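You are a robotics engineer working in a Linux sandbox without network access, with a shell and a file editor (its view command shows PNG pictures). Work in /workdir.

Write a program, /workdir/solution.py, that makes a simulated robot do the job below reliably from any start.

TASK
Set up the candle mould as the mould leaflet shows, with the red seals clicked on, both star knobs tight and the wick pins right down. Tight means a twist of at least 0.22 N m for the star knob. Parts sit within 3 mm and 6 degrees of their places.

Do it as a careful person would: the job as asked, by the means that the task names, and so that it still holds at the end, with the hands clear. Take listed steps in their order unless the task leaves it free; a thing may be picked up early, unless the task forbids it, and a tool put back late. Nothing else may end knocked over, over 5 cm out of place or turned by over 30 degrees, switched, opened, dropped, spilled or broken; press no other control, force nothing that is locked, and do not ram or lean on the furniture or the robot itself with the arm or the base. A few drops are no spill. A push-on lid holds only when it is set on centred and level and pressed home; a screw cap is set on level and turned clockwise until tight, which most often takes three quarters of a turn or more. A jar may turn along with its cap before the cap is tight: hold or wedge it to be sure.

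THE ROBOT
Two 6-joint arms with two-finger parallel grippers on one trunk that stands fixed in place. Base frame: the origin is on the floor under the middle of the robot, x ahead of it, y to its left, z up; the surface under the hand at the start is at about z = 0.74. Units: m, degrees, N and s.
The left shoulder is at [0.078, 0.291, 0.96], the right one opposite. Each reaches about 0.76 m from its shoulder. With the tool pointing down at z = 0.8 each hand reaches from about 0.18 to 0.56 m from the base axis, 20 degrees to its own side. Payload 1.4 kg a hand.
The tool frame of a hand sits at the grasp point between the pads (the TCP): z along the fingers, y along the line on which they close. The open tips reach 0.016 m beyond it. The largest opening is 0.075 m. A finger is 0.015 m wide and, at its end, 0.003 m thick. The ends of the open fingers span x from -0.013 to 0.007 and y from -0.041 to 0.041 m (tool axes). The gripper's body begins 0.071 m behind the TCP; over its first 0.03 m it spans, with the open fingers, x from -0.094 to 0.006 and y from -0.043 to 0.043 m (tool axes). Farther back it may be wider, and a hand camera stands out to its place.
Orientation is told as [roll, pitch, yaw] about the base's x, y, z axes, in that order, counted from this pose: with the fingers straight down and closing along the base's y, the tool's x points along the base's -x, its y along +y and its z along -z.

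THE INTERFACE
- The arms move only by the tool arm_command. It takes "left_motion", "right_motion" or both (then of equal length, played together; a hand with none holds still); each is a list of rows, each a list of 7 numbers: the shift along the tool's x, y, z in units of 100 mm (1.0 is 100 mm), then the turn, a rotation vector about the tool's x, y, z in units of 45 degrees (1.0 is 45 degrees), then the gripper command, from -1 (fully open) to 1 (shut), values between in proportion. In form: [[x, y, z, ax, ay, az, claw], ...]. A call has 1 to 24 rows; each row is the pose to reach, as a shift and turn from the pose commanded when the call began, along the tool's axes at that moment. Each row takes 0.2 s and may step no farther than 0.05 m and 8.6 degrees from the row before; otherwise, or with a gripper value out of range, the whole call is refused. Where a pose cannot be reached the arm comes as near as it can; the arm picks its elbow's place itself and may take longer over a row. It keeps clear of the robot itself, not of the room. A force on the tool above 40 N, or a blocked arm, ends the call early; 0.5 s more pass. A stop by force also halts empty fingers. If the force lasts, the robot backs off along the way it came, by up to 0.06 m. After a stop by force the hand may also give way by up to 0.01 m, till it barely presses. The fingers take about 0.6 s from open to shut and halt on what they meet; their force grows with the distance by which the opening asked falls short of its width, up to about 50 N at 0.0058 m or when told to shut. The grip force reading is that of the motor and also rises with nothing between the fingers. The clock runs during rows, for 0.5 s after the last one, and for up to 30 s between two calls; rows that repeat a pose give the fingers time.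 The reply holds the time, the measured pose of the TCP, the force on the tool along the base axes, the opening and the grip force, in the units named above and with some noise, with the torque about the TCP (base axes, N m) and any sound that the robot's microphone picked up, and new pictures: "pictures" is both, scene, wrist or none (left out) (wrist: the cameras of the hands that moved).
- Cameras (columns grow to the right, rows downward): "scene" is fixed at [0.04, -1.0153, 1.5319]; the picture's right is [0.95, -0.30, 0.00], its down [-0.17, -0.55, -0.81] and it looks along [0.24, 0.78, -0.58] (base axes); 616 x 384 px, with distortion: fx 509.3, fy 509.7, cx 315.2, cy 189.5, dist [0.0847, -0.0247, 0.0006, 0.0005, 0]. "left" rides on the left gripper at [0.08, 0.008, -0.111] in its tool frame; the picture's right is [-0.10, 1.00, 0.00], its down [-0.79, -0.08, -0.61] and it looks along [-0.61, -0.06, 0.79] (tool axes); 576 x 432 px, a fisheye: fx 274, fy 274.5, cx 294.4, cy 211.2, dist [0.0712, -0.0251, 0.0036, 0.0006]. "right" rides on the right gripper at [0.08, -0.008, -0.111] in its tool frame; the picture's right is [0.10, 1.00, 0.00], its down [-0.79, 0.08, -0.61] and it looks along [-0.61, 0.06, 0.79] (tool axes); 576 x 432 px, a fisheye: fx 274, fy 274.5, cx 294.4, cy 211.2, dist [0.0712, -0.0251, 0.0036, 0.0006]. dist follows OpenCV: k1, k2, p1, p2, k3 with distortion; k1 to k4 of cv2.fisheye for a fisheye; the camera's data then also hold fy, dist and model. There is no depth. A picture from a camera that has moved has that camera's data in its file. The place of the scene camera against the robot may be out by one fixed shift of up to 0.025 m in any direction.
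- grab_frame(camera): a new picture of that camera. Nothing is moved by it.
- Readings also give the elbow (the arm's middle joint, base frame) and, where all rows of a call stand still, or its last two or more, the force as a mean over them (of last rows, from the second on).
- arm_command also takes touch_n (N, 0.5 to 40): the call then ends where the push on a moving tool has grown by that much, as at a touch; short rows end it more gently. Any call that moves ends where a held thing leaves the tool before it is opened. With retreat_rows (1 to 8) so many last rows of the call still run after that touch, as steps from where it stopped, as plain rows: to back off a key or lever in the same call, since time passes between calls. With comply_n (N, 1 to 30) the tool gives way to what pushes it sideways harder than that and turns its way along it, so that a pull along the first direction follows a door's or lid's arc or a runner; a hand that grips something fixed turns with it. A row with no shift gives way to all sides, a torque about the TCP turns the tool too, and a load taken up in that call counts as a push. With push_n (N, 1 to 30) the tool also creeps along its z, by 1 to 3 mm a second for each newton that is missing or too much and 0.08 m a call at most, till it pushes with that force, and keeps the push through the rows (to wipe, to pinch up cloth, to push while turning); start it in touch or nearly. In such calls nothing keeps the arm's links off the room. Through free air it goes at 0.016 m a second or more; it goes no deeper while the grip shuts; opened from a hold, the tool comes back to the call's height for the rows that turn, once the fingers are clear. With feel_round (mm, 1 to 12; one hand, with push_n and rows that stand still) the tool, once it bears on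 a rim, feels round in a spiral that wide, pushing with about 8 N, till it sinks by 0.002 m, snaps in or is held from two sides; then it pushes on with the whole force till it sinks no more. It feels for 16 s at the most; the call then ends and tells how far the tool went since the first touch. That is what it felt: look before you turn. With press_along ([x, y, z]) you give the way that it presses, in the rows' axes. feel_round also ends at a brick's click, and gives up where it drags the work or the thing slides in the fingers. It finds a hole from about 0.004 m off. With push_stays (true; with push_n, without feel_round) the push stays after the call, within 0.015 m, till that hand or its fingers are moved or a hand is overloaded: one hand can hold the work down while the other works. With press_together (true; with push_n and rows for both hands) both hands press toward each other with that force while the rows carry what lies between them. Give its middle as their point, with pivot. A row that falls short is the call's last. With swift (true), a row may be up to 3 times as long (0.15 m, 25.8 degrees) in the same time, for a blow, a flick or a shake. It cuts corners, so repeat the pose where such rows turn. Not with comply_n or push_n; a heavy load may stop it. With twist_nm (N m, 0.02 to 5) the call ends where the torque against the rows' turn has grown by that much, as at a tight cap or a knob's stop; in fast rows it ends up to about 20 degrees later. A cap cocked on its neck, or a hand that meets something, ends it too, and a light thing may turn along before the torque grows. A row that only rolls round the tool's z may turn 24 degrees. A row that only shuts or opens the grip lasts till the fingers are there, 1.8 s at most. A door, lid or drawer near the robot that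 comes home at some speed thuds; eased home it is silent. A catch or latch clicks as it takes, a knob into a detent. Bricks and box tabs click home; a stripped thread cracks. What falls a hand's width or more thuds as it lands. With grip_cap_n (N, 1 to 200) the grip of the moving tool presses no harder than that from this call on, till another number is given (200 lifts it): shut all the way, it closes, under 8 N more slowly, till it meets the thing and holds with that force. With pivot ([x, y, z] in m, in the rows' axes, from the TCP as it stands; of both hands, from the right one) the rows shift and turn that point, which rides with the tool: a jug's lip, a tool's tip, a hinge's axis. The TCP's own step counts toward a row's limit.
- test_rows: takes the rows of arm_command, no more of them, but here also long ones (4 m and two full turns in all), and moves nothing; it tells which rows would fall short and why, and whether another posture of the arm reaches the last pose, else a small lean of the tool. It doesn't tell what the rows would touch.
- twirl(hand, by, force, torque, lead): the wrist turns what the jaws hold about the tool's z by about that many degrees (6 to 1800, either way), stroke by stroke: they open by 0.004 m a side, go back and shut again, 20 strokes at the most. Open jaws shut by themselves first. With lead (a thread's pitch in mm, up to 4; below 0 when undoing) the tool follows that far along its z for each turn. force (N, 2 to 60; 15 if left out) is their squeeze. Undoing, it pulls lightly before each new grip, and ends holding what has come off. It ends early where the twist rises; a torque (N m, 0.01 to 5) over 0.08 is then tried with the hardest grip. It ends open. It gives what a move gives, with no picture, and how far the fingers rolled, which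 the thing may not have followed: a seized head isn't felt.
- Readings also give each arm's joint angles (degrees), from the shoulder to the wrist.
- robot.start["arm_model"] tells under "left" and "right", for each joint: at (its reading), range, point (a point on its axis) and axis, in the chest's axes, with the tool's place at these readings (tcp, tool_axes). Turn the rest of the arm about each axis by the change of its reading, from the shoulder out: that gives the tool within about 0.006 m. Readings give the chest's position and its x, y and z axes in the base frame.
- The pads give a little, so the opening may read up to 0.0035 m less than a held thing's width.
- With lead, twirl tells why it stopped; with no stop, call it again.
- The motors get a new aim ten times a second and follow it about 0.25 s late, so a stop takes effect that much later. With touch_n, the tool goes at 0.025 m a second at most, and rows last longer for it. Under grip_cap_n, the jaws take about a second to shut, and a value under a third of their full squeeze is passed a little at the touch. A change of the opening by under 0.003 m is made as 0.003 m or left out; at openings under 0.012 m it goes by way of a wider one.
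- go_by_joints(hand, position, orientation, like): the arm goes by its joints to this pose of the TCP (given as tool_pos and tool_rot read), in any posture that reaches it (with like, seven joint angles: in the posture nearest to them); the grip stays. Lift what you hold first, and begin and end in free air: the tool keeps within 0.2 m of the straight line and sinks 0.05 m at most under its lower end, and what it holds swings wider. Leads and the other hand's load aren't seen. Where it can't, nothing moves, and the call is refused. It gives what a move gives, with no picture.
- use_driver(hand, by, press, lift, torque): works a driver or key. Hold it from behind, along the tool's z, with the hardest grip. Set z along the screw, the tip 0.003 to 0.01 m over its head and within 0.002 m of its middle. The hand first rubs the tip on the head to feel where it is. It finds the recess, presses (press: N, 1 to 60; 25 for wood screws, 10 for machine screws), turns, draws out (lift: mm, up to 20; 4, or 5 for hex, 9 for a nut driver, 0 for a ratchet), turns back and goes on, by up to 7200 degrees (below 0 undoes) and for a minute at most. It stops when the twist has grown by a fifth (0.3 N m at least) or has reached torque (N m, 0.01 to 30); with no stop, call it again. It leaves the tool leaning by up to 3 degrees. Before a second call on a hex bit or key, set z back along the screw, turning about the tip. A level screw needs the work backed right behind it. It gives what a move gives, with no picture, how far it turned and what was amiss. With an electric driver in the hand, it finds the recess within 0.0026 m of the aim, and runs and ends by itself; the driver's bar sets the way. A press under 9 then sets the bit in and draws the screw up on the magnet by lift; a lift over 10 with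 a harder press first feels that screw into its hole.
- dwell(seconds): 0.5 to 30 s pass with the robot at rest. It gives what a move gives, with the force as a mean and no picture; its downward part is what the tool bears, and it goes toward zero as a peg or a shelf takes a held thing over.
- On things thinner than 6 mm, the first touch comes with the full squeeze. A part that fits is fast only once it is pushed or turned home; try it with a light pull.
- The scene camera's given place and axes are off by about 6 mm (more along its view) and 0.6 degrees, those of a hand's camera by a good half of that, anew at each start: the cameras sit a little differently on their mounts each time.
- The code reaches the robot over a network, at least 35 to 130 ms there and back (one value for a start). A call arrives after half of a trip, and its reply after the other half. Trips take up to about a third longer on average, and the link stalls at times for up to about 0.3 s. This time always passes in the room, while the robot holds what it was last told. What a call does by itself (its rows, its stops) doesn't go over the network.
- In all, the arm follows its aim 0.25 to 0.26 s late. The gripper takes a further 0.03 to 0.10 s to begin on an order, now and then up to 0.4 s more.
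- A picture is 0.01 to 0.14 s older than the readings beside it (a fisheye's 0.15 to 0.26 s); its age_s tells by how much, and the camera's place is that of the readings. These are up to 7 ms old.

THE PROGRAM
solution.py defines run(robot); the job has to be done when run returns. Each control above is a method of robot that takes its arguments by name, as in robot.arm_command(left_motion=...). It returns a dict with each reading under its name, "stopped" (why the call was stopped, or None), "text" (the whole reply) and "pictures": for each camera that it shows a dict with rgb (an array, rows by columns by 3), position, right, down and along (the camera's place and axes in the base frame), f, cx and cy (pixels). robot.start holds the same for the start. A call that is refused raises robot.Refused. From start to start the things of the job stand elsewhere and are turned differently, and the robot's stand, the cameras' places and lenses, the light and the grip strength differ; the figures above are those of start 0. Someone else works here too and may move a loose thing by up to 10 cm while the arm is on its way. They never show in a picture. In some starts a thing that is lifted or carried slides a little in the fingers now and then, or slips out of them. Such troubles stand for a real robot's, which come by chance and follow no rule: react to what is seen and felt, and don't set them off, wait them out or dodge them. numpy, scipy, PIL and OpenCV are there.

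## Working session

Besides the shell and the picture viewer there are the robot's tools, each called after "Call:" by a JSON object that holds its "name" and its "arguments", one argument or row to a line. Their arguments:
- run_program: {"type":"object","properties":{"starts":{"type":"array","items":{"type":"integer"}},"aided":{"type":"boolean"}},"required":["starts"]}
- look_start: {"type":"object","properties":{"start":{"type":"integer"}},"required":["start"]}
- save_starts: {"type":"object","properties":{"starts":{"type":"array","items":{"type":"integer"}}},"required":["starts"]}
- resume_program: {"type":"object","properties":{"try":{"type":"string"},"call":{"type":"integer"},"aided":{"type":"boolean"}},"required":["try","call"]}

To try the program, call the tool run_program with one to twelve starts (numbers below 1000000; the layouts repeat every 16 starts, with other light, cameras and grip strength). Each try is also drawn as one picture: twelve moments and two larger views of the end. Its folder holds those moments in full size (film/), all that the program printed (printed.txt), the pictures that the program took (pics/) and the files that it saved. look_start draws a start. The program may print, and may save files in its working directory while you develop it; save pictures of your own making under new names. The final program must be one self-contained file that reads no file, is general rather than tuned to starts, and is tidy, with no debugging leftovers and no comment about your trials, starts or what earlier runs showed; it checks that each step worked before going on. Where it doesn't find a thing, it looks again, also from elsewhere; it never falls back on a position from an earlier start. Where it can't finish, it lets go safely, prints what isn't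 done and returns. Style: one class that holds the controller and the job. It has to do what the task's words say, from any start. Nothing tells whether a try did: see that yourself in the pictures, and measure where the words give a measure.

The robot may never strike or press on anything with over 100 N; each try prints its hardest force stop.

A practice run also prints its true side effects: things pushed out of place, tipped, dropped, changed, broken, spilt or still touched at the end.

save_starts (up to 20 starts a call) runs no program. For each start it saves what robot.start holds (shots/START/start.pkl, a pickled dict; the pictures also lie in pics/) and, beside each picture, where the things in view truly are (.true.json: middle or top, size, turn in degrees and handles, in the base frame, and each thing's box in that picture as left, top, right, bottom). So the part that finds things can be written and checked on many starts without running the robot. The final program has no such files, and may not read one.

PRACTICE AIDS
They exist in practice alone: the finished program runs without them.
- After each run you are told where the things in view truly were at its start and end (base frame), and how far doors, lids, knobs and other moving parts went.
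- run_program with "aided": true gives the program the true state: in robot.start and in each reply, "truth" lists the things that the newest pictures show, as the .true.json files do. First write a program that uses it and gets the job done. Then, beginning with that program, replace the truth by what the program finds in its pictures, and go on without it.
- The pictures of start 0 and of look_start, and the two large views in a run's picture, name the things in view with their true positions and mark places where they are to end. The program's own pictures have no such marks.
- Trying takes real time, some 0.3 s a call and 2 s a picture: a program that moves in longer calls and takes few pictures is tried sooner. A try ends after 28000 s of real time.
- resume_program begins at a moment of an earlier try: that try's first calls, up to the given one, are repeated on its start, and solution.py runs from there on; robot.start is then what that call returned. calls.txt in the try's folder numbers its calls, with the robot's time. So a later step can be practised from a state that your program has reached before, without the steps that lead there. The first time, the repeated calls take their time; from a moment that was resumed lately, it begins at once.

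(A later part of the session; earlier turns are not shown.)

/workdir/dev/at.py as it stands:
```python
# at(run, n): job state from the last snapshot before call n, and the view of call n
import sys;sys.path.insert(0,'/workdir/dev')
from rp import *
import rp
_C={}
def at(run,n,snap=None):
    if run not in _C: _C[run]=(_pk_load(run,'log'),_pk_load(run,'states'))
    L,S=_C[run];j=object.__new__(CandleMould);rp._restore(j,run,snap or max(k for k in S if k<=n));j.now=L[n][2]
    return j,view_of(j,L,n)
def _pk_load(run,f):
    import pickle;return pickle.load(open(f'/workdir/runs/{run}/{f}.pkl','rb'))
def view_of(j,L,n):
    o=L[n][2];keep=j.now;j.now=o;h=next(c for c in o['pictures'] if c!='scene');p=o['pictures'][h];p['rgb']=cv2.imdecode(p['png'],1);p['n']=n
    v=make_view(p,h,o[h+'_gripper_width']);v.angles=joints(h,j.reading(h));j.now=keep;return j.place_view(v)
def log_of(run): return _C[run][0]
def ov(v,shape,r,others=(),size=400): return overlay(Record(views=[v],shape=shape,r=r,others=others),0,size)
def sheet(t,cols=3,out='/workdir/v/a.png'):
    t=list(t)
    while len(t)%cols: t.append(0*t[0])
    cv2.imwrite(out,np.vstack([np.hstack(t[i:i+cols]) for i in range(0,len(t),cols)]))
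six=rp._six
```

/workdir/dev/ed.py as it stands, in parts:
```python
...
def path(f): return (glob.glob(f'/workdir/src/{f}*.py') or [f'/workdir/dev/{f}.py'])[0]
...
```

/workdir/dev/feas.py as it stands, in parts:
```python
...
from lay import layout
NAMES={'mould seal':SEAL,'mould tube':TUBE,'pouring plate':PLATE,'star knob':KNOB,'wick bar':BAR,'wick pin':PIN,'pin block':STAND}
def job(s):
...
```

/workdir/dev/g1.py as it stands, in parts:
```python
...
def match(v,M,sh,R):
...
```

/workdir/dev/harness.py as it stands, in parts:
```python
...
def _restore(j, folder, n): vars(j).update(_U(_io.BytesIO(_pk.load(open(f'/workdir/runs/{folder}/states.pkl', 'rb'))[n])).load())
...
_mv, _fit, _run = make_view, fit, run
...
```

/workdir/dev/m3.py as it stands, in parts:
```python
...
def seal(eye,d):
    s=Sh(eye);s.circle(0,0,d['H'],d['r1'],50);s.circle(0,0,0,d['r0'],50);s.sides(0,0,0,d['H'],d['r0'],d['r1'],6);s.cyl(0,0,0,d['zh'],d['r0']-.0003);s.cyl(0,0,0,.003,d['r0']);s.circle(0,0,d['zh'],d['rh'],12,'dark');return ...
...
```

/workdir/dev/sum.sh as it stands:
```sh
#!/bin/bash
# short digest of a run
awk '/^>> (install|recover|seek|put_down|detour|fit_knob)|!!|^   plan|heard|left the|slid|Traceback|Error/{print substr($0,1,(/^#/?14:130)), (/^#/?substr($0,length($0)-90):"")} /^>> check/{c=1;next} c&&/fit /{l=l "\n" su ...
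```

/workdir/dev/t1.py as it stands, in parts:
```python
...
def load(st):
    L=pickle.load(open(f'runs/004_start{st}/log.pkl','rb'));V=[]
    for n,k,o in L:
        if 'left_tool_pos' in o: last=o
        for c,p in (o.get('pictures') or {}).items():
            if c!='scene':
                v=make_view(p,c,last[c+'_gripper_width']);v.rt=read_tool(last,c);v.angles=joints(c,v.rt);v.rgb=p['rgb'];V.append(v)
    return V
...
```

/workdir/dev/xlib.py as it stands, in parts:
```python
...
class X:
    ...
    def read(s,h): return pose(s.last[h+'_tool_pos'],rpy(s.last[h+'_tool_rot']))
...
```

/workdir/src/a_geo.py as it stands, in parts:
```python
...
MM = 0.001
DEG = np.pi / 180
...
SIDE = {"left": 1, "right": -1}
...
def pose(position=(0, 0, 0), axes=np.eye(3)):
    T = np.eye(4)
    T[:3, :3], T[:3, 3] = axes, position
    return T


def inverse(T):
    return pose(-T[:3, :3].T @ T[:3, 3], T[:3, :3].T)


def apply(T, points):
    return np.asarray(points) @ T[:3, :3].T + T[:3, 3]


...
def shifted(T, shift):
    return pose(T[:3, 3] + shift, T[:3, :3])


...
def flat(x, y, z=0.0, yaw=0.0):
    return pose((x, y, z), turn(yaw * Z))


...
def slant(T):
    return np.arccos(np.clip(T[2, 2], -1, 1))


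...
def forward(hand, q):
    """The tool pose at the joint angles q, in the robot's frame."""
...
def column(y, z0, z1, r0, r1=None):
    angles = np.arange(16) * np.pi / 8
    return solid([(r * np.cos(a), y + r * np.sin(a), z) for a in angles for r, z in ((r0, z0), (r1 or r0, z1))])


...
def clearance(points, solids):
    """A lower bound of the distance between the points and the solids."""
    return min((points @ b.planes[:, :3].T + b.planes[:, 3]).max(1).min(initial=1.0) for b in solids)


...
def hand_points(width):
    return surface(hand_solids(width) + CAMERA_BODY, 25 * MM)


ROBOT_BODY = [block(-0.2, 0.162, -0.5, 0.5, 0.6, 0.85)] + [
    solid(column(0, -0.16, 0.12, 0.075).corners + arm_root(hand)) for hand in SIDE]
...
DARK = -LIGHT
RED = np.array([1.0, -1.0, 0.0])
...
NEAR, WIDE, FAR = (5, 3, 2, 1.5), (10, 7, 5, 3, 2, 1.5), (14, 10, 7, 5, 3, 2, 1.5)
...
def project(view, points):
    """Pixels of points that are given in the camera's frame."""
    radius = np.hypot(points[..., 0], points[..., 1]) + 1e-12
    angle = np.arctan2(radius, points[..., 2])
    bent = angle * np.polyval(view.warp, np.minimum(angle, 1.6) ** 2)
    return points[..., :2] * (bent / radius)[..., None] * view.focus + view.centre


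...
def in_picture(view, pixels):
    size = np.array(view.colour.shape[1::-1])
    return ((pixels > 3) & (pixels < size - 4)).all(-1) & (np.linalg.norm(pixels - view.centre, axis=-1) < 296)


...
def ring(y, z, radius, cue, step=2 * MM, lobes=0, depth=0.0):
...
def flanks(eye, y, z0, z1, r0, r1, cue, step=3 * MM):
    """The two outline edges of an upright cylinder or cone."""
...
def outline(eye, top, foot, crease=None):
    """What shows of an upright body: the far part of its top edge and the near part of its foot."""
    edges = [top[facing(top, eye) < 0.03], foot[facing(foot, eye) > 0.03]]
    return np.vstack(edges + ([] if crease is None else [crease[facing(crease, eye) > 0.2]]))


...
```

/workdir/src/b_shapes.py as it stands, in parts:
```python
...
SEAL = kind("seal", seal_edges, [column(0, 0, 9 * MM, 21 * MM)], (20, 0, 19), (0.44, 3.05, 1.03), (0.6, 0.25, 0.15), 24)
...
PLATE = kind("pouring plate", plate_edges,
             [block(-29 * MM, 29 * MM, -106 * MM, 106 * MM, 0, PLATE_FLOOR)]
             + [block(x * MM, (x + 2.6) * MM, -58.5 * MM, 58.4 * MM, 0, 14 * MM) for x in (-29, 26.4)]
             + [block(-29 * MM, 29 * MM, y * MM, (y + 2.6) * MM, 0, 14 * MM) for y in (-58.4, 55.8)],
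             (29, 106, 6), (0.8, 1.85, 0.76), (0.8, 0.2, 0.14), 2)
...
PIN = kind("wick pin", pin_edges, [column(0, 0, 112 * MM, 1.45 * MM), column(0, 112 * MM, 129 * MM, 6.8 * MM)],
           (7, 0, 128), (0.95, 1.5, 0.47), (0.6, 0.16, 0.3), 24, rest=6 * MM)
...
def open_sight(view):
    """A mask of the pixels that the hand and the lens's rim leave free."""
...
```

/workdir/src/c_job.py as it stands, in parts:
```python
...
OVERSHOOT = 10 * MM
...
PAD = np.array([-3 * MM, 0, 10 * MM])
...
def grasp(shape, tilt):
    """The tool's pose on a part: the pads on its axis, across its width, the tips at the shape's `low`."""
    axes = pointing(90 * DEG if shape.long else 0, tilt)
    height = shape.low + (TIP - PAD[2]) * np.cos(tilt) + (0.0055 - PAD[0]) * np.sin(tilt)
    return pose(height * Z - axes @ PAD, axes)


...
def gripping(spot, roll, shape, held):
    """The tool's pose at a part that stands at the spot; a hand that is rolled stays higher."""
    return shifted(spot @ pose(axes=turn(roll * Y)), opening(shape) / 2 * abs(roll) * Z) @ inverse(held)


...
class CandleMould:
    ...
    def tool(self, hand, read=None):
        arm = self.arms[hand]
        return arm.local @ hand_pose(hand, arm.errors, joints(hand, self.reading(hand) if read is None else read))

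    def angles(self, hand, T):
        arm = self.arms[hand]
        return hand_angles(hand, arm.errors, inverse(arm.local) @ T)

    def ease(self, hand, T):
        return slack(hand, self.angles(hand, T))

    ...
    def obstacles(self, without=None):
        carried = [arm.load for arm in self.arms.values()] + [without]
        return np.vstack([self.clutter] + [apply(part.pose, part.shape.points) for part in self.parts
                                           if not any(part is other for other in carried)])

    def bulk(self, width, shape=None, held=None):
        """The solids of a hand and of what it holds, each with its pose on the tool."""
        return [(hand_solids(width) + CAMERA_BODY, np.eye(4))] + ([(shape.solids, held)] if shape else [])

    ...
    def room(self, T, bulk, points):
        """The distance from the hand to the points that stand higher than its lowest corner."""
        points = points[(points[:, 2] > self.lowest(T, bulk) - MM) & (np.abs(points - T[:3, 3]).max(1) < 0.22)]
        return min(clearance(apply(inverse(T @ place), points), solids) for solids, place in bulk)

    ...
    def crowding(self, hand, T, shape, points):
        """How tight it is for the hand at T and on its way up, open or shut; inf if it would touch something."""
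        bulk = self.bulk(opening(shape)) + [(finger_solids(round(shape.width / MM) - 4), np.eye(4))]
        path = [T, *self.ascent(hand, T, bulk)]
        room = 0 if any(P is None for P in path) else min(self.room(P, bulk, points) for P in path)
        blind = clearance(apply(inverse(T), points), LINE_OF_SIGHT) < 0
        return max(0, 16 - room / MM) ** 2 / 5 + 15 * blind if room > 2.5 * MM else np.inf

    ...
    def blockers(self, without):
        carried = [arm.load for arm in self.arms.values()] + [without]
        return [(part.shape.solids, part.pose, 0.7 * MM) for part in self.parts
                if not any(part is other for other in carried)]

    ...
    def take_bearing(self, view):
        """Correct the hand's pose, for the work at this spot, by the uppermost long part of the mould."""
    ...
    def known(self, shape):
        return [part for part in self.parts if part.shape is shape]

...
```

```bash
cd /workdir && cat > dev/sh.sh <<'E'
#!/bin/bash
# sh.sh RUN from to : compact log between two calls
awk -v a=$2 -v b=$3 '/^#/{n=substr($1,2)+0} n>=a&&n<=b&&!/SNAP/' /workdir/runs/$1/log.txt | sed -e "s/arm_c/c/; s/  */ /g; s/mould //; s/, 'press_along[^]]*]//; s/stopped in row \([0-9]*\) ([a-z]* hand): the /STOP\1 /; s/; the commanded.*//; s/stops so far.*//; s/ as much as was asked//" | cut -c1-${4:-185}
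E
chmod +x dev/sh.sh; dev/sh.sh 024_start21 61 70 | grep -v "fit base"; echo; dev/sh.sh 024_start29 83 92 | grep -v "fit base"
```

```text
#61 143s r c1P [-4.5 32.8 43.2] [-30 -4 -0] load[-0.5 30.6 23.9][-0.1 0.1 -30.0] F [-1 0 0] [0.01 0.02 0.04] w40.9 56N 
 true seal [0 29 34] -148.0 1 foot 23
 fit seal v[61] s0.98/66 b-0.4 [-0.8 30.2 24.4][0.0 0.6 -30.1] d [0.1 -0.5 1.8] [-0.1 -0.3 -0.0]
#62 144s r c1 [-3.5 32.0 40.9] [-30 -4 -0] load[0.4 30.0 22.2][0.0 0.0 -30.0] F [1 0 0] [0.01 0.00 0.02] w40.9 56N 
 true seal [1 29 31] -148.0 0 foot 21
#63 145s r c1P [-3.6 32.1 40.9] [-30 -4 -0] load[0.3 30.1 22.2][0.1 0.1 -30.0] F [0 0 -0] [0.03 0.02 -0.02] w40.9 56N 
 true seal [1 29 31] -148.0 0 foot 21
 fit seal v[63] s0.98/66 b-0.3 [0.3 29.6 22.0][0.1 0.2 -30.1] d [0.2 -0.5 1.8] [0.0 -0.3 -0.0]
 lined [0.3 29.6 22.0][0.1 0.2 -30.1]
#64 147s r c4 {'touch_n': 5} [-3.5 32.3 38.4] [-30 -4 0] load[0.4 30.2 19.7][0.2 0.0 -30.1] F [-0 -0 1] [-0.07 0.00 0.02] w40.9 56N STOP4 force on the tool changed by
 true seal [2 29 29] -148.0 0 foot 19
>> fit_part right
#65 150s r c12 {'push_n': 28} [-5.8 31.8 34.2] [-30 -4 -0] load[-2.2 29.8 15.3][0.0 0.8 -30.0] F [1 -2 28] [-0.15 0.07 0.03] w40.9 56N 
 true seal [2 29 29] -148.0 1 foot 19
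#66 153s r c12 {'push_n': 28} [-6.2 31.7 33.9] [-30 -4 -0] load[-2.6 29.7 15.0][0.1 0.9 -29.9] F [2 -2 28] [-0.16 0.07 -0.01] w40.9 56N 
 true seal [2 30 29] -148.0 1 foot 19
#67 170s r c12 {'push_n': 28, 'feel_round': 3} [-1.9 30.0 37.6] [-30 -3 -0] load[1.5 28.1 18.7][0.4 1.4 -30.6] F [-1 0 8] [-0.05 0.03 0.05] w40.9 56N the right tool went since the first
 true seal [2 30 29] -148.0 2 foot 18
>> release right
#68 170s r c1 [-1.7 30.1 38.0] [-30 -3 -0] load[1.8 28.2 19.1][0.4 1.3 -30.3] F [-4 -0 3] [0.07 0.03 -0.04] w40.9 56N 
 true seal [2 30 29] -148.0 2 foot 18
#69 172s r c2 [-1.8 30.1 38.3] [-30 -3 -0] F [1 -0 1] [0.00 0.02 -0.03] w59.9 0N 
#70 173s r c3 [1.6 28.7 60.9] [-30 -4 -0] F [-0 0 -1] [0.00 0.01 -0.03] w59.9 0N 
>> check right seal

#83 181s r c4 [-3.9 23.6 44.2] [60 -34 0] load[-0.8 29.9 23.8][0.1 0.1 59.9] F [-1 0 2] [-0.03 0.01 -0.01] w40.8 56N 
 true seal [1 33 33] 93.0 1 foot 23
 true seal [0 -30 24] -113.0 0 foot 14
>> line_up right
#84 182s r c1P [-4.0 23.6 44.2] [60 -34 0] load[-0.9 29.9 23.8][0.1 0.1 59.9] F [-1 0 1] [-0.01 0.03 -0.03] w40.8 55N 
 true seal [1 33 33] 93.0 1 foot 23
 true seal [0 -30 24] -113.0 0 foot 14
 fit seal v[84] s0.81/70 b-0.1 [-0.6 30.1 23.5][0.4 -0.2 60.0] d [-0.1 0.6 0.7] [1.3 -0.7 -0.0]
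 lined [-0.6 30.1 23.5][0.4 -0.2 60.0]
#85 184s r c4 {'touch_n': 5} [-3.2 25.0 39.6] [60 -34 0] load[-0.0 31.5 19.1][0.4 -0.3 60.1] F [1 -0 3] [-0.06 0.02 -0.01] w40.8 55N STOP4 force on the tool changed by
 true seal [2 33 29] 93.0 1 foot 18
 true seal [0 -30 24] -113.0 0 foot 14
>> fit_part right
#86 187s r c12 {'push_n': 28} [-1.6 27.9 34.7] [59 -35 1] load[1.5 34.9 14.3][1.8 -0.8 59.8] F [-8 -9 28] [-0.09 0.14 0.02] w40.8 55N 
 true seal [4 36 28] 92.0 11 foot 13
 true seal [0 -30 24] -113.0 0 foot 14
#87 190s r c12 {'push_n': 28} [-0.7 28.7 34.1] [59 -36 1] load[2.5 35.8 13.8][2.0 -1.2 59.9] F [-8 -8 28] [-0.08 0.19 0.03] w40.8 55N 
 true seal [5 37 28] 92.0 11 foot 13
 true seal [0 -30 24] -113.0 0 foot 14
#88 194s r c12 {'push_n': 28, 'feel_round': 3} [3.4 37.9 37.4] [60 -34 1] load[6.2 44.5 16.8][1.1 0.4 60.4] F [-4 -2 10] [0.11 -0.08 0.05] w40.8 55N the right tool went since the first 
 true seal [8 46 28] 93.0 13 foot 12
 true seal [0 -30 24] -113.0 0 foot 14
>> release right
#89 195s r c1 [3.9 37.8 38.1] [60 -34 1] load[6.8 44.4 17.6][1.1 0.3 60.4] F [-4 -2 6] [0.08 -0.04 0.03] w40.8 55N 
 true seal [8 46 28] 93.0 13 foot 12
 true seal [0 -30 24] -113.0 0 foot 14
#90 196s r c2 [6.9 36.2 38.6] [60 -34 0] F [-3 -5 5] [0.76 -0.14 0.13] w59.7 0N 
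#91 198s r c3 [9.3 34.7 64.2] [60 -34 -1] F [-1 0 -0] [0.01 -0.01 0.00] w59.7 0N 
>> check right seal
#92 198s r c1P [10.0 34.9 64.7] [60 -34 -1] F [0 -0 -1] [0.02 0.01 0.02] w59.7 0N 
```

```bash
cd /workdir && cat > dev/err.py <<'E'
# estimated load minus truth at the end of each line-up before a lowering (aided runs)
import sys,re,glob,numpy as np
from collections import defaultdict
out=defaultdict(list)
for f in sorted(sum((glob.glob(f'/workdir/runs/{p}*/log.txt') for p in sys.argv[1:]),[])):
    L=open(f).read().split('\n');name=None
    for i,l in enumerate(L):
        m=re.match(r'>> plan (.*)',l)
        if m: name=m.group(1)
        if l.startswith('   lined') and i+1<len(L) and 'touch_n' in L[i+1] and name in ('seal','tube','star knob'):
            e=np.array(re.findall(r'\[(.*?)\]',l)[0].split(),float);j=i
            while not L[j].startswith('#'): j-=1
            yaw,tilt=map(float,re.findall(r'\[(.*?)\]',L[j])[1].split()[:2]);c=[]
            for k in range(j+1,i):
                g=re.match(r'\s+true '+name+r' \[(.*?)\] \S+ (\S+) foot (\d+)',L[k].replace('mould ',''))
                if g: c.append(np.r_[np.array(g.group(1).split(),float)[:2],float(g.group(3))])
            if not c: continue
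            t=min(c,key=lambda t:np.linalg.norm(t-e));d=e-t;a=np.radians(yaw)
            out[name].append((f.split('/')[-2].split('start')[1]+L[j].split()[0],-tilt,d[0]*np.cos(a)+d[1]*np.sin(a),d[1]*np.cos(a)-d[0]*np.sin(a),d[2]))
for k,v in out.items():
    print(k);v.sort(key=lambda r:r[1])
    print('  '.join(f'{r[0]} t{r[1]:.0f} ({r[2]:.1f} {r[3]:.1f} {r[4]:.1f})' for r in v));a=np.array([r[2:] for r in v]);print('  mean',a.mean(0).round(2),'sd',a.std(0).round(2))
E
python3 dev/err.py 024_
```

```text
seal
29#126 t-3 (-0.5 -0.4 3.0)  24#88 t-2 (-0.9 -0.1 0.9)  26#62 t-2 (-0.8 -0.4 0.5)  28#119 t-2 (-1.3 0.0 0.8)  30#63 t-2 (-1.9 0.2 1.9)  34#89 t-2 (-1.5 -0.2 1.2)  29#61 t-1 (-1.1 -0.1 1.4)  34#60 t-1 (-1.0 -0.8 0.3)  36#71 t-1 (-0.8 0.4 0.1)  36#104 t-1 (-0.9 -0.4 1.3)  24#55 t-0 (-0.3 -0.3 -0.9)  25#78 t0 (0.2 0.5 -0.1)  26#91 t0 (-0.6 0.1 -0.4)  27#75 t0 (0.1 -0.3 -0.4)  28#64 t0 (-1.9 -0.4 0.9)  21#103 t3 (-1.1 0.2 0.5)  21#63 t4 (-0.9 0.2 1.0)  30#120 t9 (-0.1 0.1 4.1)  33#65 t11 (-1.6 0.4 0.0)  23#108 t14 (-1.4 0.4 0.9)  25#111 t14 (-2.1 -0.3 1.2)  27#96 t14 (-1.1 -0.5 0.7)  33#100 t14 (-1.6 -0.4 0.5)  21#126 t15 (-1.4 -0.2 3.5)  25#156 t20 (-2.5 0.1 3.1)  23#181 t23 (-0.0 -0.1 0.3)  29#84 t34 (-3.3 -0.1 0.5)  30#87 t34 (-3.6 0.3 1.3)
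  mean [-1.21 -0.08  1.  ] sd [0.91 0.32 1.17]
tube
27#125 t-2 (-0.5 0.3 3.4)  27#156 t-2 (1.4 -0.3 3.6)  29#175 t-2 (-0.5 0.4 3.9)  33#133 t-2 (0.1 0.2 4.2)  36#162 t-2 (0.9 -0.8 4.3)  21#155 t-1 (-0.3 -0.3 4.0)  24#112 t-1 (-0.1 -0.0 3.9)  29#150 t-1 (0.3 0.5 3.4)  30#141 t-1 (0.4 0.3 3.8)  36#134 t-1 (-0.3 -0.6 1.3)  23#212 t-0 (-0.8 -0.1 0.7)  28#151 t14 (0.4 -0.4 -0.4)  25#180 t15 (-0.6 0.1 0.2)  25#211 t15 (-0.5 -0.3 0.0)  24#156 t20 (0.6 -0.6 -0.7)  30#187 t24 (0.4 -0.0 -0.1)  33#164 t25 (0.3 -0.3 0.4)  26#122 t26 (0.4 0.1 0.2)  21#179 t30 (-0.3 0.1 0.0)  26#145 t30 (0.4 -0.0 -0.8)  28#184 t31 (0.5 0.1 -0.1)  23#241 t40 (0.1 -0.3 -0.3)
  mean [ 0.1  -0.09  1.59] sd [0.53 0.33 1.93]
star knob
21#245 t-2 (-0.6 0.6 0.3)  30#236 t-1 (0.1 -0.0 0.7)  33#220 t-1 (-2.2 1.3 1.1)  33#232 t-1 (-1.7 0.8 1.5)  33#238 t-1 (-1.8 1.5 1.5)  21#223 t-0 (-1.2 -1.2 0.6)  24#203 t0 (-2.4 0.6 1.1)  24#225 t0 (-1.4 -0.0 0.5)  25#400 t0 (0.0 -0.3 0.7)  26#201 t0 (-0.6 0.5 2.0)  26#230 t0 (0.2 -1.5 0.3)  27#199 t-0 (-0.4 0.9 -0.1)  27#219 t0 (-0.4 0.7 0.4)  28#243 t0 (-1.6 0.3 0.6)  28#266 t-0 (0.8 -0.9 0.2)  30#258 t0 (-0.5 -1.0 0.0)  36#207 t0 (-0.1 -0.3 -0.1)  36#230 t0 (0.8 -0.8 0.6)  23#294 t10 (-0.7 -1.1 0.7)  33#266 t20 (-1.9 0.2 1.6)  23#322 t35 (-1.1 0.5 1.0)
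  mean [-0.79  0.03  0.72] sd [0.9  0.83 0.56]
```

```bash
cd /workdir && cat > /tmp/t.py <<'E'
import sys;sys.path.insert(0,'/workdir/dev')
from at import *
import re,pickle
D=[]
for tok in "24#88 26#62 28#119 30#63 34#89 29#61 34#60 36#71 36#104 24#55 25#78 26#91 27#75 28#64 21#103 21#63 33#65 23#108 25#111 27#96 33#100 23#181 29#84 30#87".split():
    s,n=tok.split('#');run='024_start'+s;n=int(n)
    j,v=at(run,n);L=log_of(run);j.take_bearing(v);arm=j.arms[v.hand]
    tr=L[n][2]['truth'];b=[t for i in range(n,-1,-1) for t in (L[i][2].get('truth') or []) if t['name']=='mould base'][0]
    est=v.tool@arm.held
    c=min((np.array(t['centre'])-[*b['centre'][:2],.74] for t in tr if t['name']=='mould seal'),key=lambda c:np.linalg.norm(c-est[:3,3]))
    T=pose(c-[0,0,.0100],est[:3,:3]);v.held=[]
    D.append((tok,v,T,v.tool@arm.gripped,est,j.blockers(None)))
    import at as A;A._C.clear()
pickle.dump([(a,v,T,g,e) for a,v,T,g,e,o in D],open('/tmp/seal.pkl','wb'))
t=[]
for tok,v,T,g,e,o in D[-9:]:
    t.append(ov(v,SEAL,Record(pose=T,score=0),o,400))
sheet(t,3)
E
python3 /tmp/t.py; python3 - <<'E'
import pickle
L=pickle.load(open('/workdir/runs/024_start29/log.pkl','rb'))
print([t for t in L[84][2]['truth'] if 'seal' in t['name']][0])
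E
```

```text
{'name': 'mould seal', 'centre': [0.436, -0.142, 0.773], 'size': [0.042, 0.042, 0.02], 'yaw': 93.0, 'tilt': 1, 'foot_top_z': [0.763, 0.784]}
```

View /workdir/v/a.png

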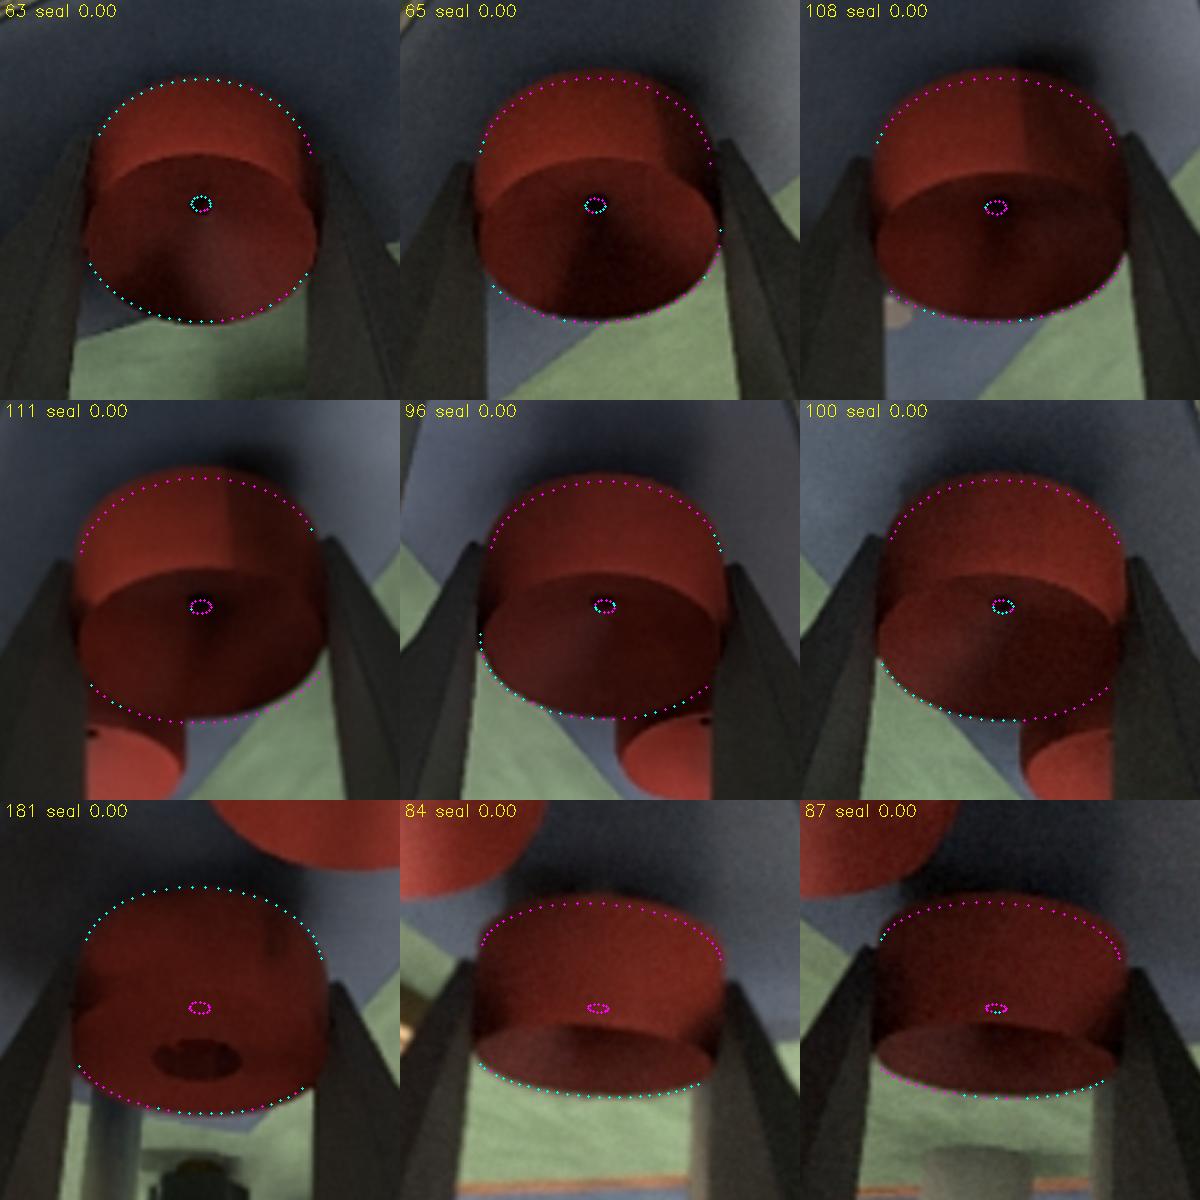

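```bash
cd /workdir && cat > /tmp/t.py <<'E'
import sys;sys.path.insert(0,'/workdir/dev')
from at import *
import pickle,rp
D=[d for d in pickle.load(open('/tmp/seal.pkl','rb')) if d[0]!='23#181']
def model(p):
    rt,zt,rf,zf,zh=np.array(p)*MM
    def edges(eye):
        top=ring(0,zt,rt,RED)
        return np.vstack([outline(eye,top,ring(0,zf,rf,RED)),flanks(eye,0,2*MM,18*MM,rf,rt,RED),ring(0,zh,1.7*MM,DARK)])
    return Record(**{**vars(SEAL),'edges':edges,'solids':[column(0,0,zh-.2*MM,21*MM)]})
def ev(p,verbose=False):
    sh=model(p);R=[]
    for tok,v,T,g,e in D:
        sigma=np.array([1.5*MM,.6*MM,1.5*MM,.7*DEG,2*DEG,1*DEG])
        r=rp._fit([v],sh,pose(T[:3,3],g[:3,:3]),sigma*[3,1,3,1,1,1],v.tool@pose(PAD),WIDE)
        d=(r.pose@[0,0,.01,1]-T@[0,0,.01,1])[:3]*1e3;a=-v.tool[:3,0].copy();a[2]=0;a/=np.linalg.norm(a)
        R.append((180-slant(v.tool)/DEG,d@a,d[2],r.score,r.blur,np.cross(r.pose[:3,2],a)@np.cross(Z,a)*0+(r.pose[:3,2]@a)/DEG))
    R=np.array(R);g=[R[:,0]<6,(R[:,0]>=6)&(R[:,0]<25),R[:,0]>=25]
    print(p,' | '.join(f'{R[m,1].mean():.1f}±{R[m,1].std():.1f} z{R[m,2].mean():.1f} s{R[m,3].mean():.2f} b{R[m,4].mean():.1f} p{R[m,5].mean():.1f}' for m in g))
for p in [(20.55,18.7,20.75,.6,9.2),(20.8,19.8,20.9,0,10),(21,20,21,0,10),(20.8,20,20.8,0,10),(21,19.5,21,0,10),(21,20,21,0,9.3),(21,20,21,0,10.7),(20.7,19.8,21,0,10),(20.7,20.3,20.7,-.3,10)]: ev(p)
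E
python3 /tmp/t.py
```

```text
(20.55, 18.7, 20.75, 0.6, 9.2) -1.2±1.1 z0.5 s0.82 b-0.1 p0.3 | -2.2±0.4 z0.6 s0.85 b-0.2 p0.2 | -3.3±0.4 z0.3 s0.80 b-0.2 p-0.1
(20.8, 19.8, 20.9, 0, 10) 0.7±0.9 z-2.9 s0.84 b-0.2 p1.1 | 1.0±0.3 z-2.7 s0.87 b-0.3 p1.7 | -0.5±0.7 z-1.2 s0.80 b-0.0 p1.6
(21, 20, 21, 0, 10) 1.1±0.9 z-3.7 s0.84 b-0.2 p1.4 | 1.4±0.3 z-3.2 s0.86 b-0.3 p2.1 | 0.2±0.6 z-1.5 s0.80 b0.0 p1.8
(20.8, 20, 20.8, 0, 10) 0.5±1.0 z-2.8 s0.82 b-0.2 p1.5 | 0.7±0.3 z-2.6 s0.85 b-0.3 p2.0 | -0.5±0.6 z-1.3 s0.79 b0.0 p1.8
(21, 19.5, 21, 0, 10) 0.9±0.9 z-3.1 s0.85 b-0.2 p0.9 | 1.1±0.3 z-2.8 s0.88 b-0.3 p1.3 | -0.4±0.6 z-1.0 s0.80 b-0.0 p1.3
(21, 20, 21, 0, 9.3) 0.5±0.9 z-2.7 s0.78 b0.1 p1.5 | 0.2±0.4 z-2.0 s0.81 b0.1 p2.2 | 0.2±0.7 z-1.5 s0.80 b0.0 p1.7
(21, 20, 21, 0, 10.7) 1.2±1.0 z-4.0 s0.86 b-0.2 p0.7 | 1.2±0.7 z-3.2 s0.84 b-0.1 p1.7 | 0.3±0.5 z-1.6 s0.81 b-0.0 p1.8
(20.7, 19.8, 21, 0, 10) 0.9±0.9 z-3.1 s0.85 b-0.2 p0.8 | 1.2±0.3 z-2.9 s0.87 b-0.3 p1.4 | -0.3±0.7 z-1.2 s0.80 b-0.0 p1.5
(20.7, 20.3, 20.7, -0.3, 10) 0.7±0.9 z-3.1 s0.81 b-0.1 p1.6 | 0.9±0.3 z-2.9 s0.84 b-0.3 p2.6 | 0.0±0.6 z-1.5 s0.77 b0.0 p2.3
```

```bash
cd /workdir && cat >> /tmp/t.py <<'E'
def cost(p):
    sh=model(p);R=[]
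    for tok,v,T,g,e in D:
        sigma=np.array([1.5*MM,.6*MM,1.5*MM,.7*DEG,2*DEG,1*DEG])
        r=rp._fit([v],sh,pose(T[:3,3],g[:3,:3]),sigma*[3,1,3,1,1,1],v.tool@pose(PAD),NEAR)
        d=(r.pose@[0,0,.01,1]-T@[0,0,.01,1])[:3]*1e3;a=-v.tool[:3,0].copy();a[2]=0;a/=np.linalg.norm(a);t=180-slant(v.tool)/DEG
        R.append(((1+t/15)*((d@a)**2+.3*(d[2]+.3)**2)+10*(1-r.score)+.15*((r.pose[:3,2]@a)/DEG)**2))
    return np.mean(R)
from scipy.optimize import minimize
x0=np.array([20.6,19.5,20.7,0,9.6])
r=minimize(cost,x0,method='Nelder-Mead',options=dict(maxfev=170,initial_simplex=np.vstack([x0,x0+np.eye(5)*.4])))
print(r.x,r.fun);ev(r.x.round(2))
E
sed -i '/^for p in \[(20.55/d' /tmp/t.py; time python3 /tmp/t.py
```

```text
[19.77 19.61 21.06 -0.11  9.15] 2.9063701962141
[19.77 19.61 21.06 -0.11  9.15] 0.1±1.0 z-1.0 s0.89 b-0.2 p0.5 | 0.2±0.4 z-1.3 s0.90 b-0.3 p1.0 | -0.7±0.5 z-0.6 s0.80 b-0.0 p1.0
real	0m42.144s
user	0m42.164s
sys	0m0.092s
```

```bash
cd /workdir && for r in runs/024_start* runs/023_start*; do echo -n "$(basename $r): "; awk '/^>> fit_part/{printf " |"} /push_n.: 28/{printf " %s%s", ($0~/feel_round/?"F":"P"), ($0~/heard/?"*":"")}' $r/log.txt; echo; done; dev/sh.sh 024_start29 181 183; dev/sum.sh 024_start29 | tail -5; grep -n "part pouring\|arm " runs/024_start29/log.txt | head
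```

```text
024_start21:  | P P F | P* | P* | | | | | | | |
024_start23:  | P* | P P F | | | | | | |
024_start24:  | P* | P* | | | | | | | |
024_start25:  | P* | P P F | P P F* | | | |
024_start26:  | P* | P* | | | | |
024_start27:  | P* | P* | | | | |
024_start28:  | P* | P* | | | | | | | |
024_start29:  | P* | P P F | P P F* | |
024_start30:  | P* | P P F | P* | | | | | | | |
024_start33:  | P* | P* | | | | | | | |
024_start34:  | P* | P*
024_start36:  | P* | P* | | | | | |
023_start17:  | P* | P*
023_start18:  | P* | P* | | | | | | | |
023_start19:  | P* | P P F | P* | | | | | | | |
023_start20:  | P* | P* | | | | | | | |
023_start22:  | P P F* | P* | | | | | | | |
023_start31:  | P* | P P F | P P F | P P F | P P F | P P F | P P F | P P F
#181 351s r c1P [2.1 25.7 116.5] [90 2 -1] F [2 0 -0] [0.00 -0.02 0.00] w68.3 0N 
 fit base v[181] s0.97/187 b0.1 [-0.2 -0.1 -0.0][-0.0 0.0 -0.1] d [-0.2 -0.1 -0.0] [-0.0 0.0 -0.1]
 fit base v[181] s0.97/186 b0.2 [-0.2 -0.2 -0.0][-0.0 0.0 -0.1] d [-0.2 -0.2 -0.0] [-0.0 0.0 -0.1]
 fit tube v[181] s0.92/193 b-0.0 [-1.5 30.3 12.1][0.9 0.2 90.0] d [-1.5 0.3 -1.5] [0.5 0.7 -0.0]
>> install pouring plate
>> plan pouring plate
 plan left cost inf tilt 0 from [-202 196] to [0 0]
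>> detour pouring plate
!! detour no hand can bring the pouring plate to its place
!! install no hand can bring the pouring plate to its place
#182 360s r c24 [-207.2 -283.5 273.2] [-37 -12 -1] F [2 0 1] [-0.02 0.03 0.00] w68.3 0N 
#183 362s r c3 [-232.2 -286.5 275.9] [-49 -13 0] F [0 -0 2] [-0.04 -0.01 0.02] w68.3 0N 
cpu 52.062730659
   fit tube v[181] s0.92/193 b-0.0 [-1.5 30.3 12.1][0.9 0.2 90.0] d [-1.5 0.3 -1.5] [0.5 0.7 -0.0]
   plan left cost inf tilt 0 from [-202 196] to [0 0] 
>> detour pouring plate 
!! detour no hand can bring the pouring plate to its place 
!! install no hand can bring the pouring plate to its place 
109:   part pouring plate [-202.5 195.8 1.8][-0.0 -0.1 -3.6]
115:   arm left 8 [-0.0 -0.1 -0.3 -1.0 1.4 0.2] [-0.0 0.4 -0.5] [2.7 3.1 -0.6][-0.1 0.1 -0.0]
116:   arm right 9 [0.0 -0.2 0.8 1.4 0.2 -0.8] [0.2 0.3 -1.1] [-0.5 2.4 2.3][-0.2 0.0 0.1]
```

```bash
cd /workdir && cat > /tmp/t.py <<'E'
import sys;sys.path.insert(0,'/workdir/dev')
from at import *
j,v=at('024_start29',181)
part=j.known(PLATE)[0];print(six(part.pose),{h:a.errors[:3].round(4) for h,a in j.arms.items()})
pts=j.obstacles(without=part)
for hand in SIDE:
  for i in range(2):
    for tilt in (0,15,30):
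      o=[]
      for roll in (-4,0,4):
        spot=part.pose@flat(0,0,0,np.pi*i);T=gripping(spot,roll*DEG,PLATE,inverse(grasp(PLATE,tilt*DEG)));q=j.angles(hand,T)
        o.append(f"{np.round(q/DEG)} body {clearance(apply(forward(hand,q),hand_points(.075)),ROBOT_BODY)*1e3:.0f} room {j.room(T,j.bulk(.075),pts)*1e3:.0f} {j.crowding(hand,T,PLATE,pts):.0f}")
      print(hand,i,tilt,o[1])
for p in j.parts: print(p.shape.name,p.pose[:3,3]*1e3,p.loose)
c=j.clutter;print(c[np.linalg.norm(c[:,:2]-part.pose[:2,3],axis=1)<.13][::6]*1e3)
E
python3 /tmp/t.py
```

```text
[-202.5 195.8 1.8][-0.0 -0.1 -3.6] {'left': array([-0.01,  0.02,  0.  ]), 'right': array([0.01, 0.03, 0.  ])}
left 0 0 [ 52.  26. 128.  26.  88. 139.] body 7 room -2 inf
left 0 15 [ 58.  34. 114.  46.  97. 145.] body 6 room -2 inf
left 0 30 [ 62.  44.  97.  66. 103. 152.] body 5 room -2 inf
left 1 0 [ 61.  37. 110.  35.  88. -32.] body 2 room -3 inf
left 1 15 [ 57.  27. 125.  16.  79. -36.] body 3 room -2 inf
left 1 30 [ 51.  22. 138.  -2.  69. -38.] body 5 room -2 inf
right 0 0 [ 65.  42.  98.  37.  89. -20.] body -2 room -2 inf
right 0 15 [ 63.  31. 116.  16.  83. -22.] body -3 room -2 inf
right 0 30 [ 59.  25. 132.  -7.  76. -22.] body -4 room -2 inf
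right 1 0 [ 60.  30. 121.  27.  89. 155.] body -7 room -3 inf
right 1 15 [ 63.  39. 103.  50.  95. 159.] body -7 room -2 inf
right 1 30 [ 66.  51.  82.  72.  99. 163.] body -5 room -2 inf
mould base [0. 0. 0.] False
pin block [  81.08 -218.63   -1.12] True
seal [  0.  -30.   13.6] False
tube [ 0.  30.  13.6] False
tube [  0.  -30.   13.6] False
pouring plate [-202.49  195.83    1.82] True
star knob [ -40.56 -186.22   -0.35] True
star knob [ 109.3  -323.08   -1.11] True
wick bar [ 97.27 -12.25  -2.38] True
wick pin [  90.94 -197.42    4.5 ] True
wick pin [  71.72 -240.9     4.75] True
seal [ 0.  30.  13.6] False
[[-328.    168.    136.98]
 [-328.    216.    139.66]
 [-320.    176.    126.29]
 [-320.    224.    131.28]
 [-312.    144.    112.92]
 [-312.    192.    117.91]
 [-312.    240.    120.94]
 [-304.    136.    102.22]
 [-304.    184.    104.89]
 [-304.    232.    110.24]
 [-296.    112.     88.85]
 [-296.    160.     93.84]
 [-296.    208.     96.87]
 [-296.    256.    101.87]
 [-288.    120.     78.15]
 [-288.    168.     83.5 ]
 [-288.    216.     86.18]
 [-288.    264.     91.52]
 [-280.    112.     67.46]
 [-280.    160.     72.45]
 [-280.    208.     75.48]
 [-280.    256.     80.47]
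 [-272.     88.     54.09]
 [-272.    136.     59.44]
 [-272.    184.     62.11]
 [-272.    232.     67.46]
 [-272.    280.     70.13]
 [-264.    104.     46.07]
 [-264.    152.     48.74]
 [-264.    200.     54.09]
 [-264.    248.     56.76]
 [-264.    296.     62.11]
 [-256.    112.     35.37]
 [-256.    160.     40.36]
 [-256.    208.     43.39]
 [-256.    256.     48.39]
 [-256.    304.     51.41]
 [-248.    120.     24.67]
 [-248.    168.     30.02]
 [-248.    216.     32.7 ]
 [-248.    264.     38.04]
 [-248.    312.     40.72]
 [-240.    256.     27.35]
 [-240.    304.     30.02]]
```

View /workdir/runs/024_start29/pics/000_scene.png

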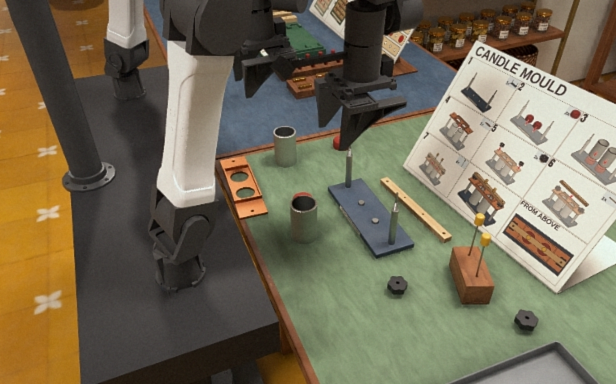

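```bash
cd /workdir && dev/sh.sh 024_start36 402 414 200 | grep -v "fit wick bar"; for s in 23 25 28 30 34; do echo == $s; grep -B1 -A2 "left the tool" runs/024_start$s/log.txt | grep -v "^!!\|^>>" | sed -e "s/arm_c/c/; s/  */ /g; s/stopped in row \([0-9]*\).*/STOP\1/" | cut -c1-190; done
```

```text
#402 870s r c22 [118.8 -216.0 172.3] [-11 -25 0] F [-4 1 -1] [-0.05 0.00 -0.01] w36.0 0N 
#403 871s r c2 [118.9 -215.7 172.7] [-11 -25 -0] F [-0 0 -0] [0.02 0.02 0.00] w32.0 0N 
#404 872s r c1P [118.9 -215.7 172.7] [-11 -25 -0] F [-1 -0 -0] [0.00 0.00 -0.01] w32.0 0N 
 fit wick pin v[404] s1.00/104 b0.4 [125.9 -218.9 5.4][0.4 -0.1 -11.9] d [0.8 0.0 -0.6] [0.4 -0.1 -0.0]
#405 872s r c1 [117.8 -216.4 163.9] [-11 -25 -0] F [-0 0 0] [0.00 0.05 0.00] w32.0 0N 
#406 873s r c1P [118.0 -216.2 163.8] [-11 -25 -0] F [-3 0 -0] [0.02 0.00 0.02] w32.0 0N 
 fit wick pin v[406] s1.00/103 b0.4 [125.8 -219.5 5.2][0.4 -0.1 -11.9] d [-0.2 -0.6 -0.8] [0.4 -0.1 -0.0]
#407 874s r c1 [120.4 -218.1 163.9] [-12 -25 0] F [-5 2 -1] [0.04 -0.01 -0.01] w32.0 0N 
#408 876s r c5 {'touch_n': 12} [120.3 -217.6 142.7] [-12 -25 0] F [0 0 1] [0.01 0.07 0.00] w32.0 0N 
#409 877s r c3 [117.9 -217.9 134.4] [-12 -25 0] F [4 -1 0] [0.04 0.06 -0.01] w32.0 0N 
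#410 878s r c2 {'grip_cap_n': 60} [118.4 -217.9 134.2] [-12 -25 0] F [1 0 0] [0.02 0.00 -0.01] w12.5 57N 
#411 880s r c10 [119.3 -219.9 188.4] [-12 -25 0] load[127.5 -221.8 60.2][-0.1 -0.4 -12.1] F [-2 0 -0] [0.01 -0.05 -0.01] w12.5 57N 
 true wick pin [126 -220 125] -87.0 1 foot 60
#412 881s r c1P [119.3 -219.9 188.5] [-12 -25 0] load[127.5 -221.8 60.3][-0.1 -0.4 -12.1] F [-1 0 -1] [0.01 -0.01 -0.04] w12.5 57N 
 true wick pin [126 -220 125] -87.0 1 foot 60
 fit wick pin v[412] s0.99/82 b0.0 [131.1 -222.2 60.5][-0.2 -1.8 -12.1] d [3.6 -0.4 0.2] [-0.3 -1.4 -0.0]
>> bring right
!! bring the wick pin sits too far askew in the fingers
!! install the wick pin sits too far askew in the fingers
>> put_down right
#413 883s r c7 [116.7 -219.7 186.1] [-13 -25 1] load[124.5 -220.5 58.1][0.3 0.2 -12.0] F [2 -0 1] [0.02 0.05 -0.01] w12.5 57N 
 true wick pin [124 -220 123] -87.0 1 foot 58
#414 885s r c20 {'touch_n': 5} [116.9 -219.3 174.1] [-13 -26 1] load[124.9 -220.1 46.1][0.3 0.1 -12.0] F [-3 1 -1] [0.02 -0.04 0.00] w12.5 57N STOP7 force on the tool changed by
 true wick pin [124 -220 111] -87.0 1 foot 47
>> release right
== 23
 SNAP 52
#53 130s l c17 [73.5 234.4 168.9] [-15 -16 0] load[79.8 232.4 148.5][-0.2 -1.1 -14.7] F [-0 0 0] [-0.03 0.01 0.00] w0.0 40N STOP5
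#54 131s l c2 [74.0 234.1 170.3] [-15 -16 0] F [-3 -0 -1] [0.01 -0.05 0.03] w16.0 0N 
--
#150 294s l c11 [-6.4 180.2 57.6] [-16 -33 1] load[1.1 178.9 35.9][0.2 0.0 -15.1] F [-1 1 1] [0.06 0.03 0.01] w0.0 41N STOP11
 true mould seal [-33 198 12] -47.0 175 foot -1
#151 295s l c2 [-6.3 180.5 57.8] [-16 -33 1] F [0 1 1] [0.02 0.02 0.03] w16.0 0N 
== 25
 SNAP 251
#252 536s r c24 [23.6 -182.7 178.8] [-47 -0 0] load[26.4 -185.2 156.8][-0.0 -0.4 -31.8] F [-1 0 -1] [0.01 0.01 -0.01] w0.0 41N STOP10
#253 537s r c2 [23.6 -182.8 178.8] [-47 -0 0] F [0 0 -0] [0.03 0.00 0.02] w16.0 0N 
== 28
#84 192s r c2 {'grip_cap_n': 60} [4.1 157.5 18.9] [149 -0 -0] F [-2 -2 1] [-0.01 -0.01 0.01] w34.1 54N 
#85 195s r c4 [4.8 156.2 38.4] [149 -0 -0] load[2.6 156.5 19.6][0.1 -0.0 148.9] F [0 1 0] [0.01 0.01 0.01] w0.0 41N STOP4
 true mould seal [-5 149 10] 32.0 0 foot 0
#86 196s r c2 [4.7 156.2 38.4] [149 -0 -0] F [-0 0 1] [0.03 -0.01 0.01] w16.1 0N 
== 30
#417 918s r c2 {'grip_cap_n': 60} [-147.1 -182.8 17.0] [52 -0 -0] F [2 1 1] [-0.01 -0.02 -0.04] w17.1 52N 
#418 920s r c5 [-147.7 -182.2 40.8] [52 -0 -0] load[-145.5 -178.7 23.8][0.0 -0.2 -37.8] F [1 1 -1] [-0.02 -0.01 0.00] w0.0 39N STOP5
 true wick bar [-144 -181 6] -128.0 0 foot 0
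#419 921s r c2 [-147.6 -182.3 40.6] [52 -0 -0] F [-0 0 -0] [0.01 0.01 0.00] w16.0 0N 
== 34
 SNAP 110
#111 240s l c17 [107.7 144.1 232.4] [-116 -0 11] load[117.3 132.2 160.6][4.1 -13.1 -115.7] F [1 -0 0] [-0.03 -0.06 0.03] w0.0 45N STOP7
#112 241s l c2 [107.9 143.9 233.7] [-116 -0 11] F [-2 1 -1] [0.00 -0.03 0.00] w15.9 0N 
```

```bash
cd /workdir && cat > /tmp/t.py <<'E'
import sys;sys.path.insert(0,'/workdir/dev')
from at import *
import at as A
j,v=at('024_start36',412);arm=j.arms['right'];S=A._C['024_start36'][1];print([k for k in S if 395<k<420])
j,v=at('024_start36',412,412);arm=j.arms['right'];print(six(arm.held))
for goal in PIN.places:
  pts=j.obstacles(without=arm.load)
  for a in (0,15,30):
    T=goal@flat(0,0,0,a*DEG)@inverse(arm.held);U=shifted(T,(PIN.gap+OVERSHOOT)*Z)
    print(a,j.ease('right',T)/DEG,j.ease('right',U)/DEG,np.round(j.angles('right',U)/DEG),j.crowding('right',T,PIN,pts))
t=[]
for run,name,n0 in (('024_start25','star knob',253),('024_start34','mould tube',112),('024_start23','mould seal',54),('024_start23','wick pin',560),('024_start36','wick pin',416)):
    A._C.clear();at(run,n0+5,None) if 0 else None
    L=A._pk_load(run,'log');S=A._pk_load(run,'states');A._C[run]=(L,S);j=object.__new__(CandleMould);rp._restore(j,run,max(k for k in S if k<=n0))
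    b=[q for o in L for q in (o[2].get('truth') or []) if q['name']=='mould base'][0];c=[]
    for n in range(n0,min(n0+130,len(L))):
        o=L[n][2]
        if not o.get('pictures'): continue
        for q in o.get('truth') or []:
            if q['name']==name and q['tilt']>20:
                v=view_of(j,L,n);p=np.array(q['centre'])-[*b['centre'][:2],.74];u=project(v,apply(inverse(v.camera),p))
                if in_picture(v,u) and open_sight(v)[int(u[1]),int(u[0])]: c.append((np.linalg.norm(p-v.camera[:3,3]),n,v,u,q))
    c.sort(key=lambda r:r[0]);print(run,c[0][4] if c else None)
    for d,n,v,u,q in (c[0],c[len(c)//3],c[2*len(c)//3]) if c else ():
        h=274*(.075 if name!='star knob' and 'seal' not in name else .035)/d;s=160/h
        im=cv2.warpAffine(v.rgb[...,::-1],np.array([[s,0,160-s*u[0]],[0,s,160-s*u[1]]]),(320,320),flags=cv2.INTER_CUBIC);cv2.putText(im,f'{run[-2:]} #{n} {d:.2f}',(4,16),0,.5,(0,255,255),1);t.append(im)
sheet(t,5)
E
python3 /tmp/t.py; grep "   plan" runs/024_start36/log.txt | tail -2
```

```text
[397, 401, 412]
[48.0 -0.5 118.9][-0.4 -154.3 -0.4]
0 46.421081400362766 26.480709429862994 [18. 10. 87. 58. 98. 17.] inf
15 45.64340237010543 27.722513322293867 [16. 10. 88. 56. 91.  2.] inf
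30 46.404081086852656 26.55791572089908 [ 14.  10.  87.  57.  83. -13.] inf
0 42.7697202388978 27.8943712074167 [ 8.  7. 90. 56. 94.  9.] inf
15 42.89920006692828 27.72183174933402 [ 6.  7. 90. 56. 87. -7.] inf
30 44.524022055583735 25.19611068767106 [  4.   9.  89.  59.  79. -22.] inf
   plan right cost 25 tilt 25 from [125 -219] to [0 30]
   plan right cost 26 tilt 20 from [121 -219] to [0 -30]Traceback (most recent call last):
  File "/tmp/t.py", line 21, in <module>
    v=view_of(j,L,n);p=np.array(q['centre'])-[*b['centre'][:2],.74];u=project(v,apply(inverse(v.camera),p))
  File "/workdir/dev/at.py", line 13, in view_of
    o=L[n][2];keep=j.now;j.now=o;h=next(c for c in o['pictures'] if c!='scene');p=o['pictures'][h];p['rgb']=cv2.imdecode(p['png'],1);p['n']=n
                   ^^^^^
AttributeError: 'CandleMould' object has no attribute 'now'
```

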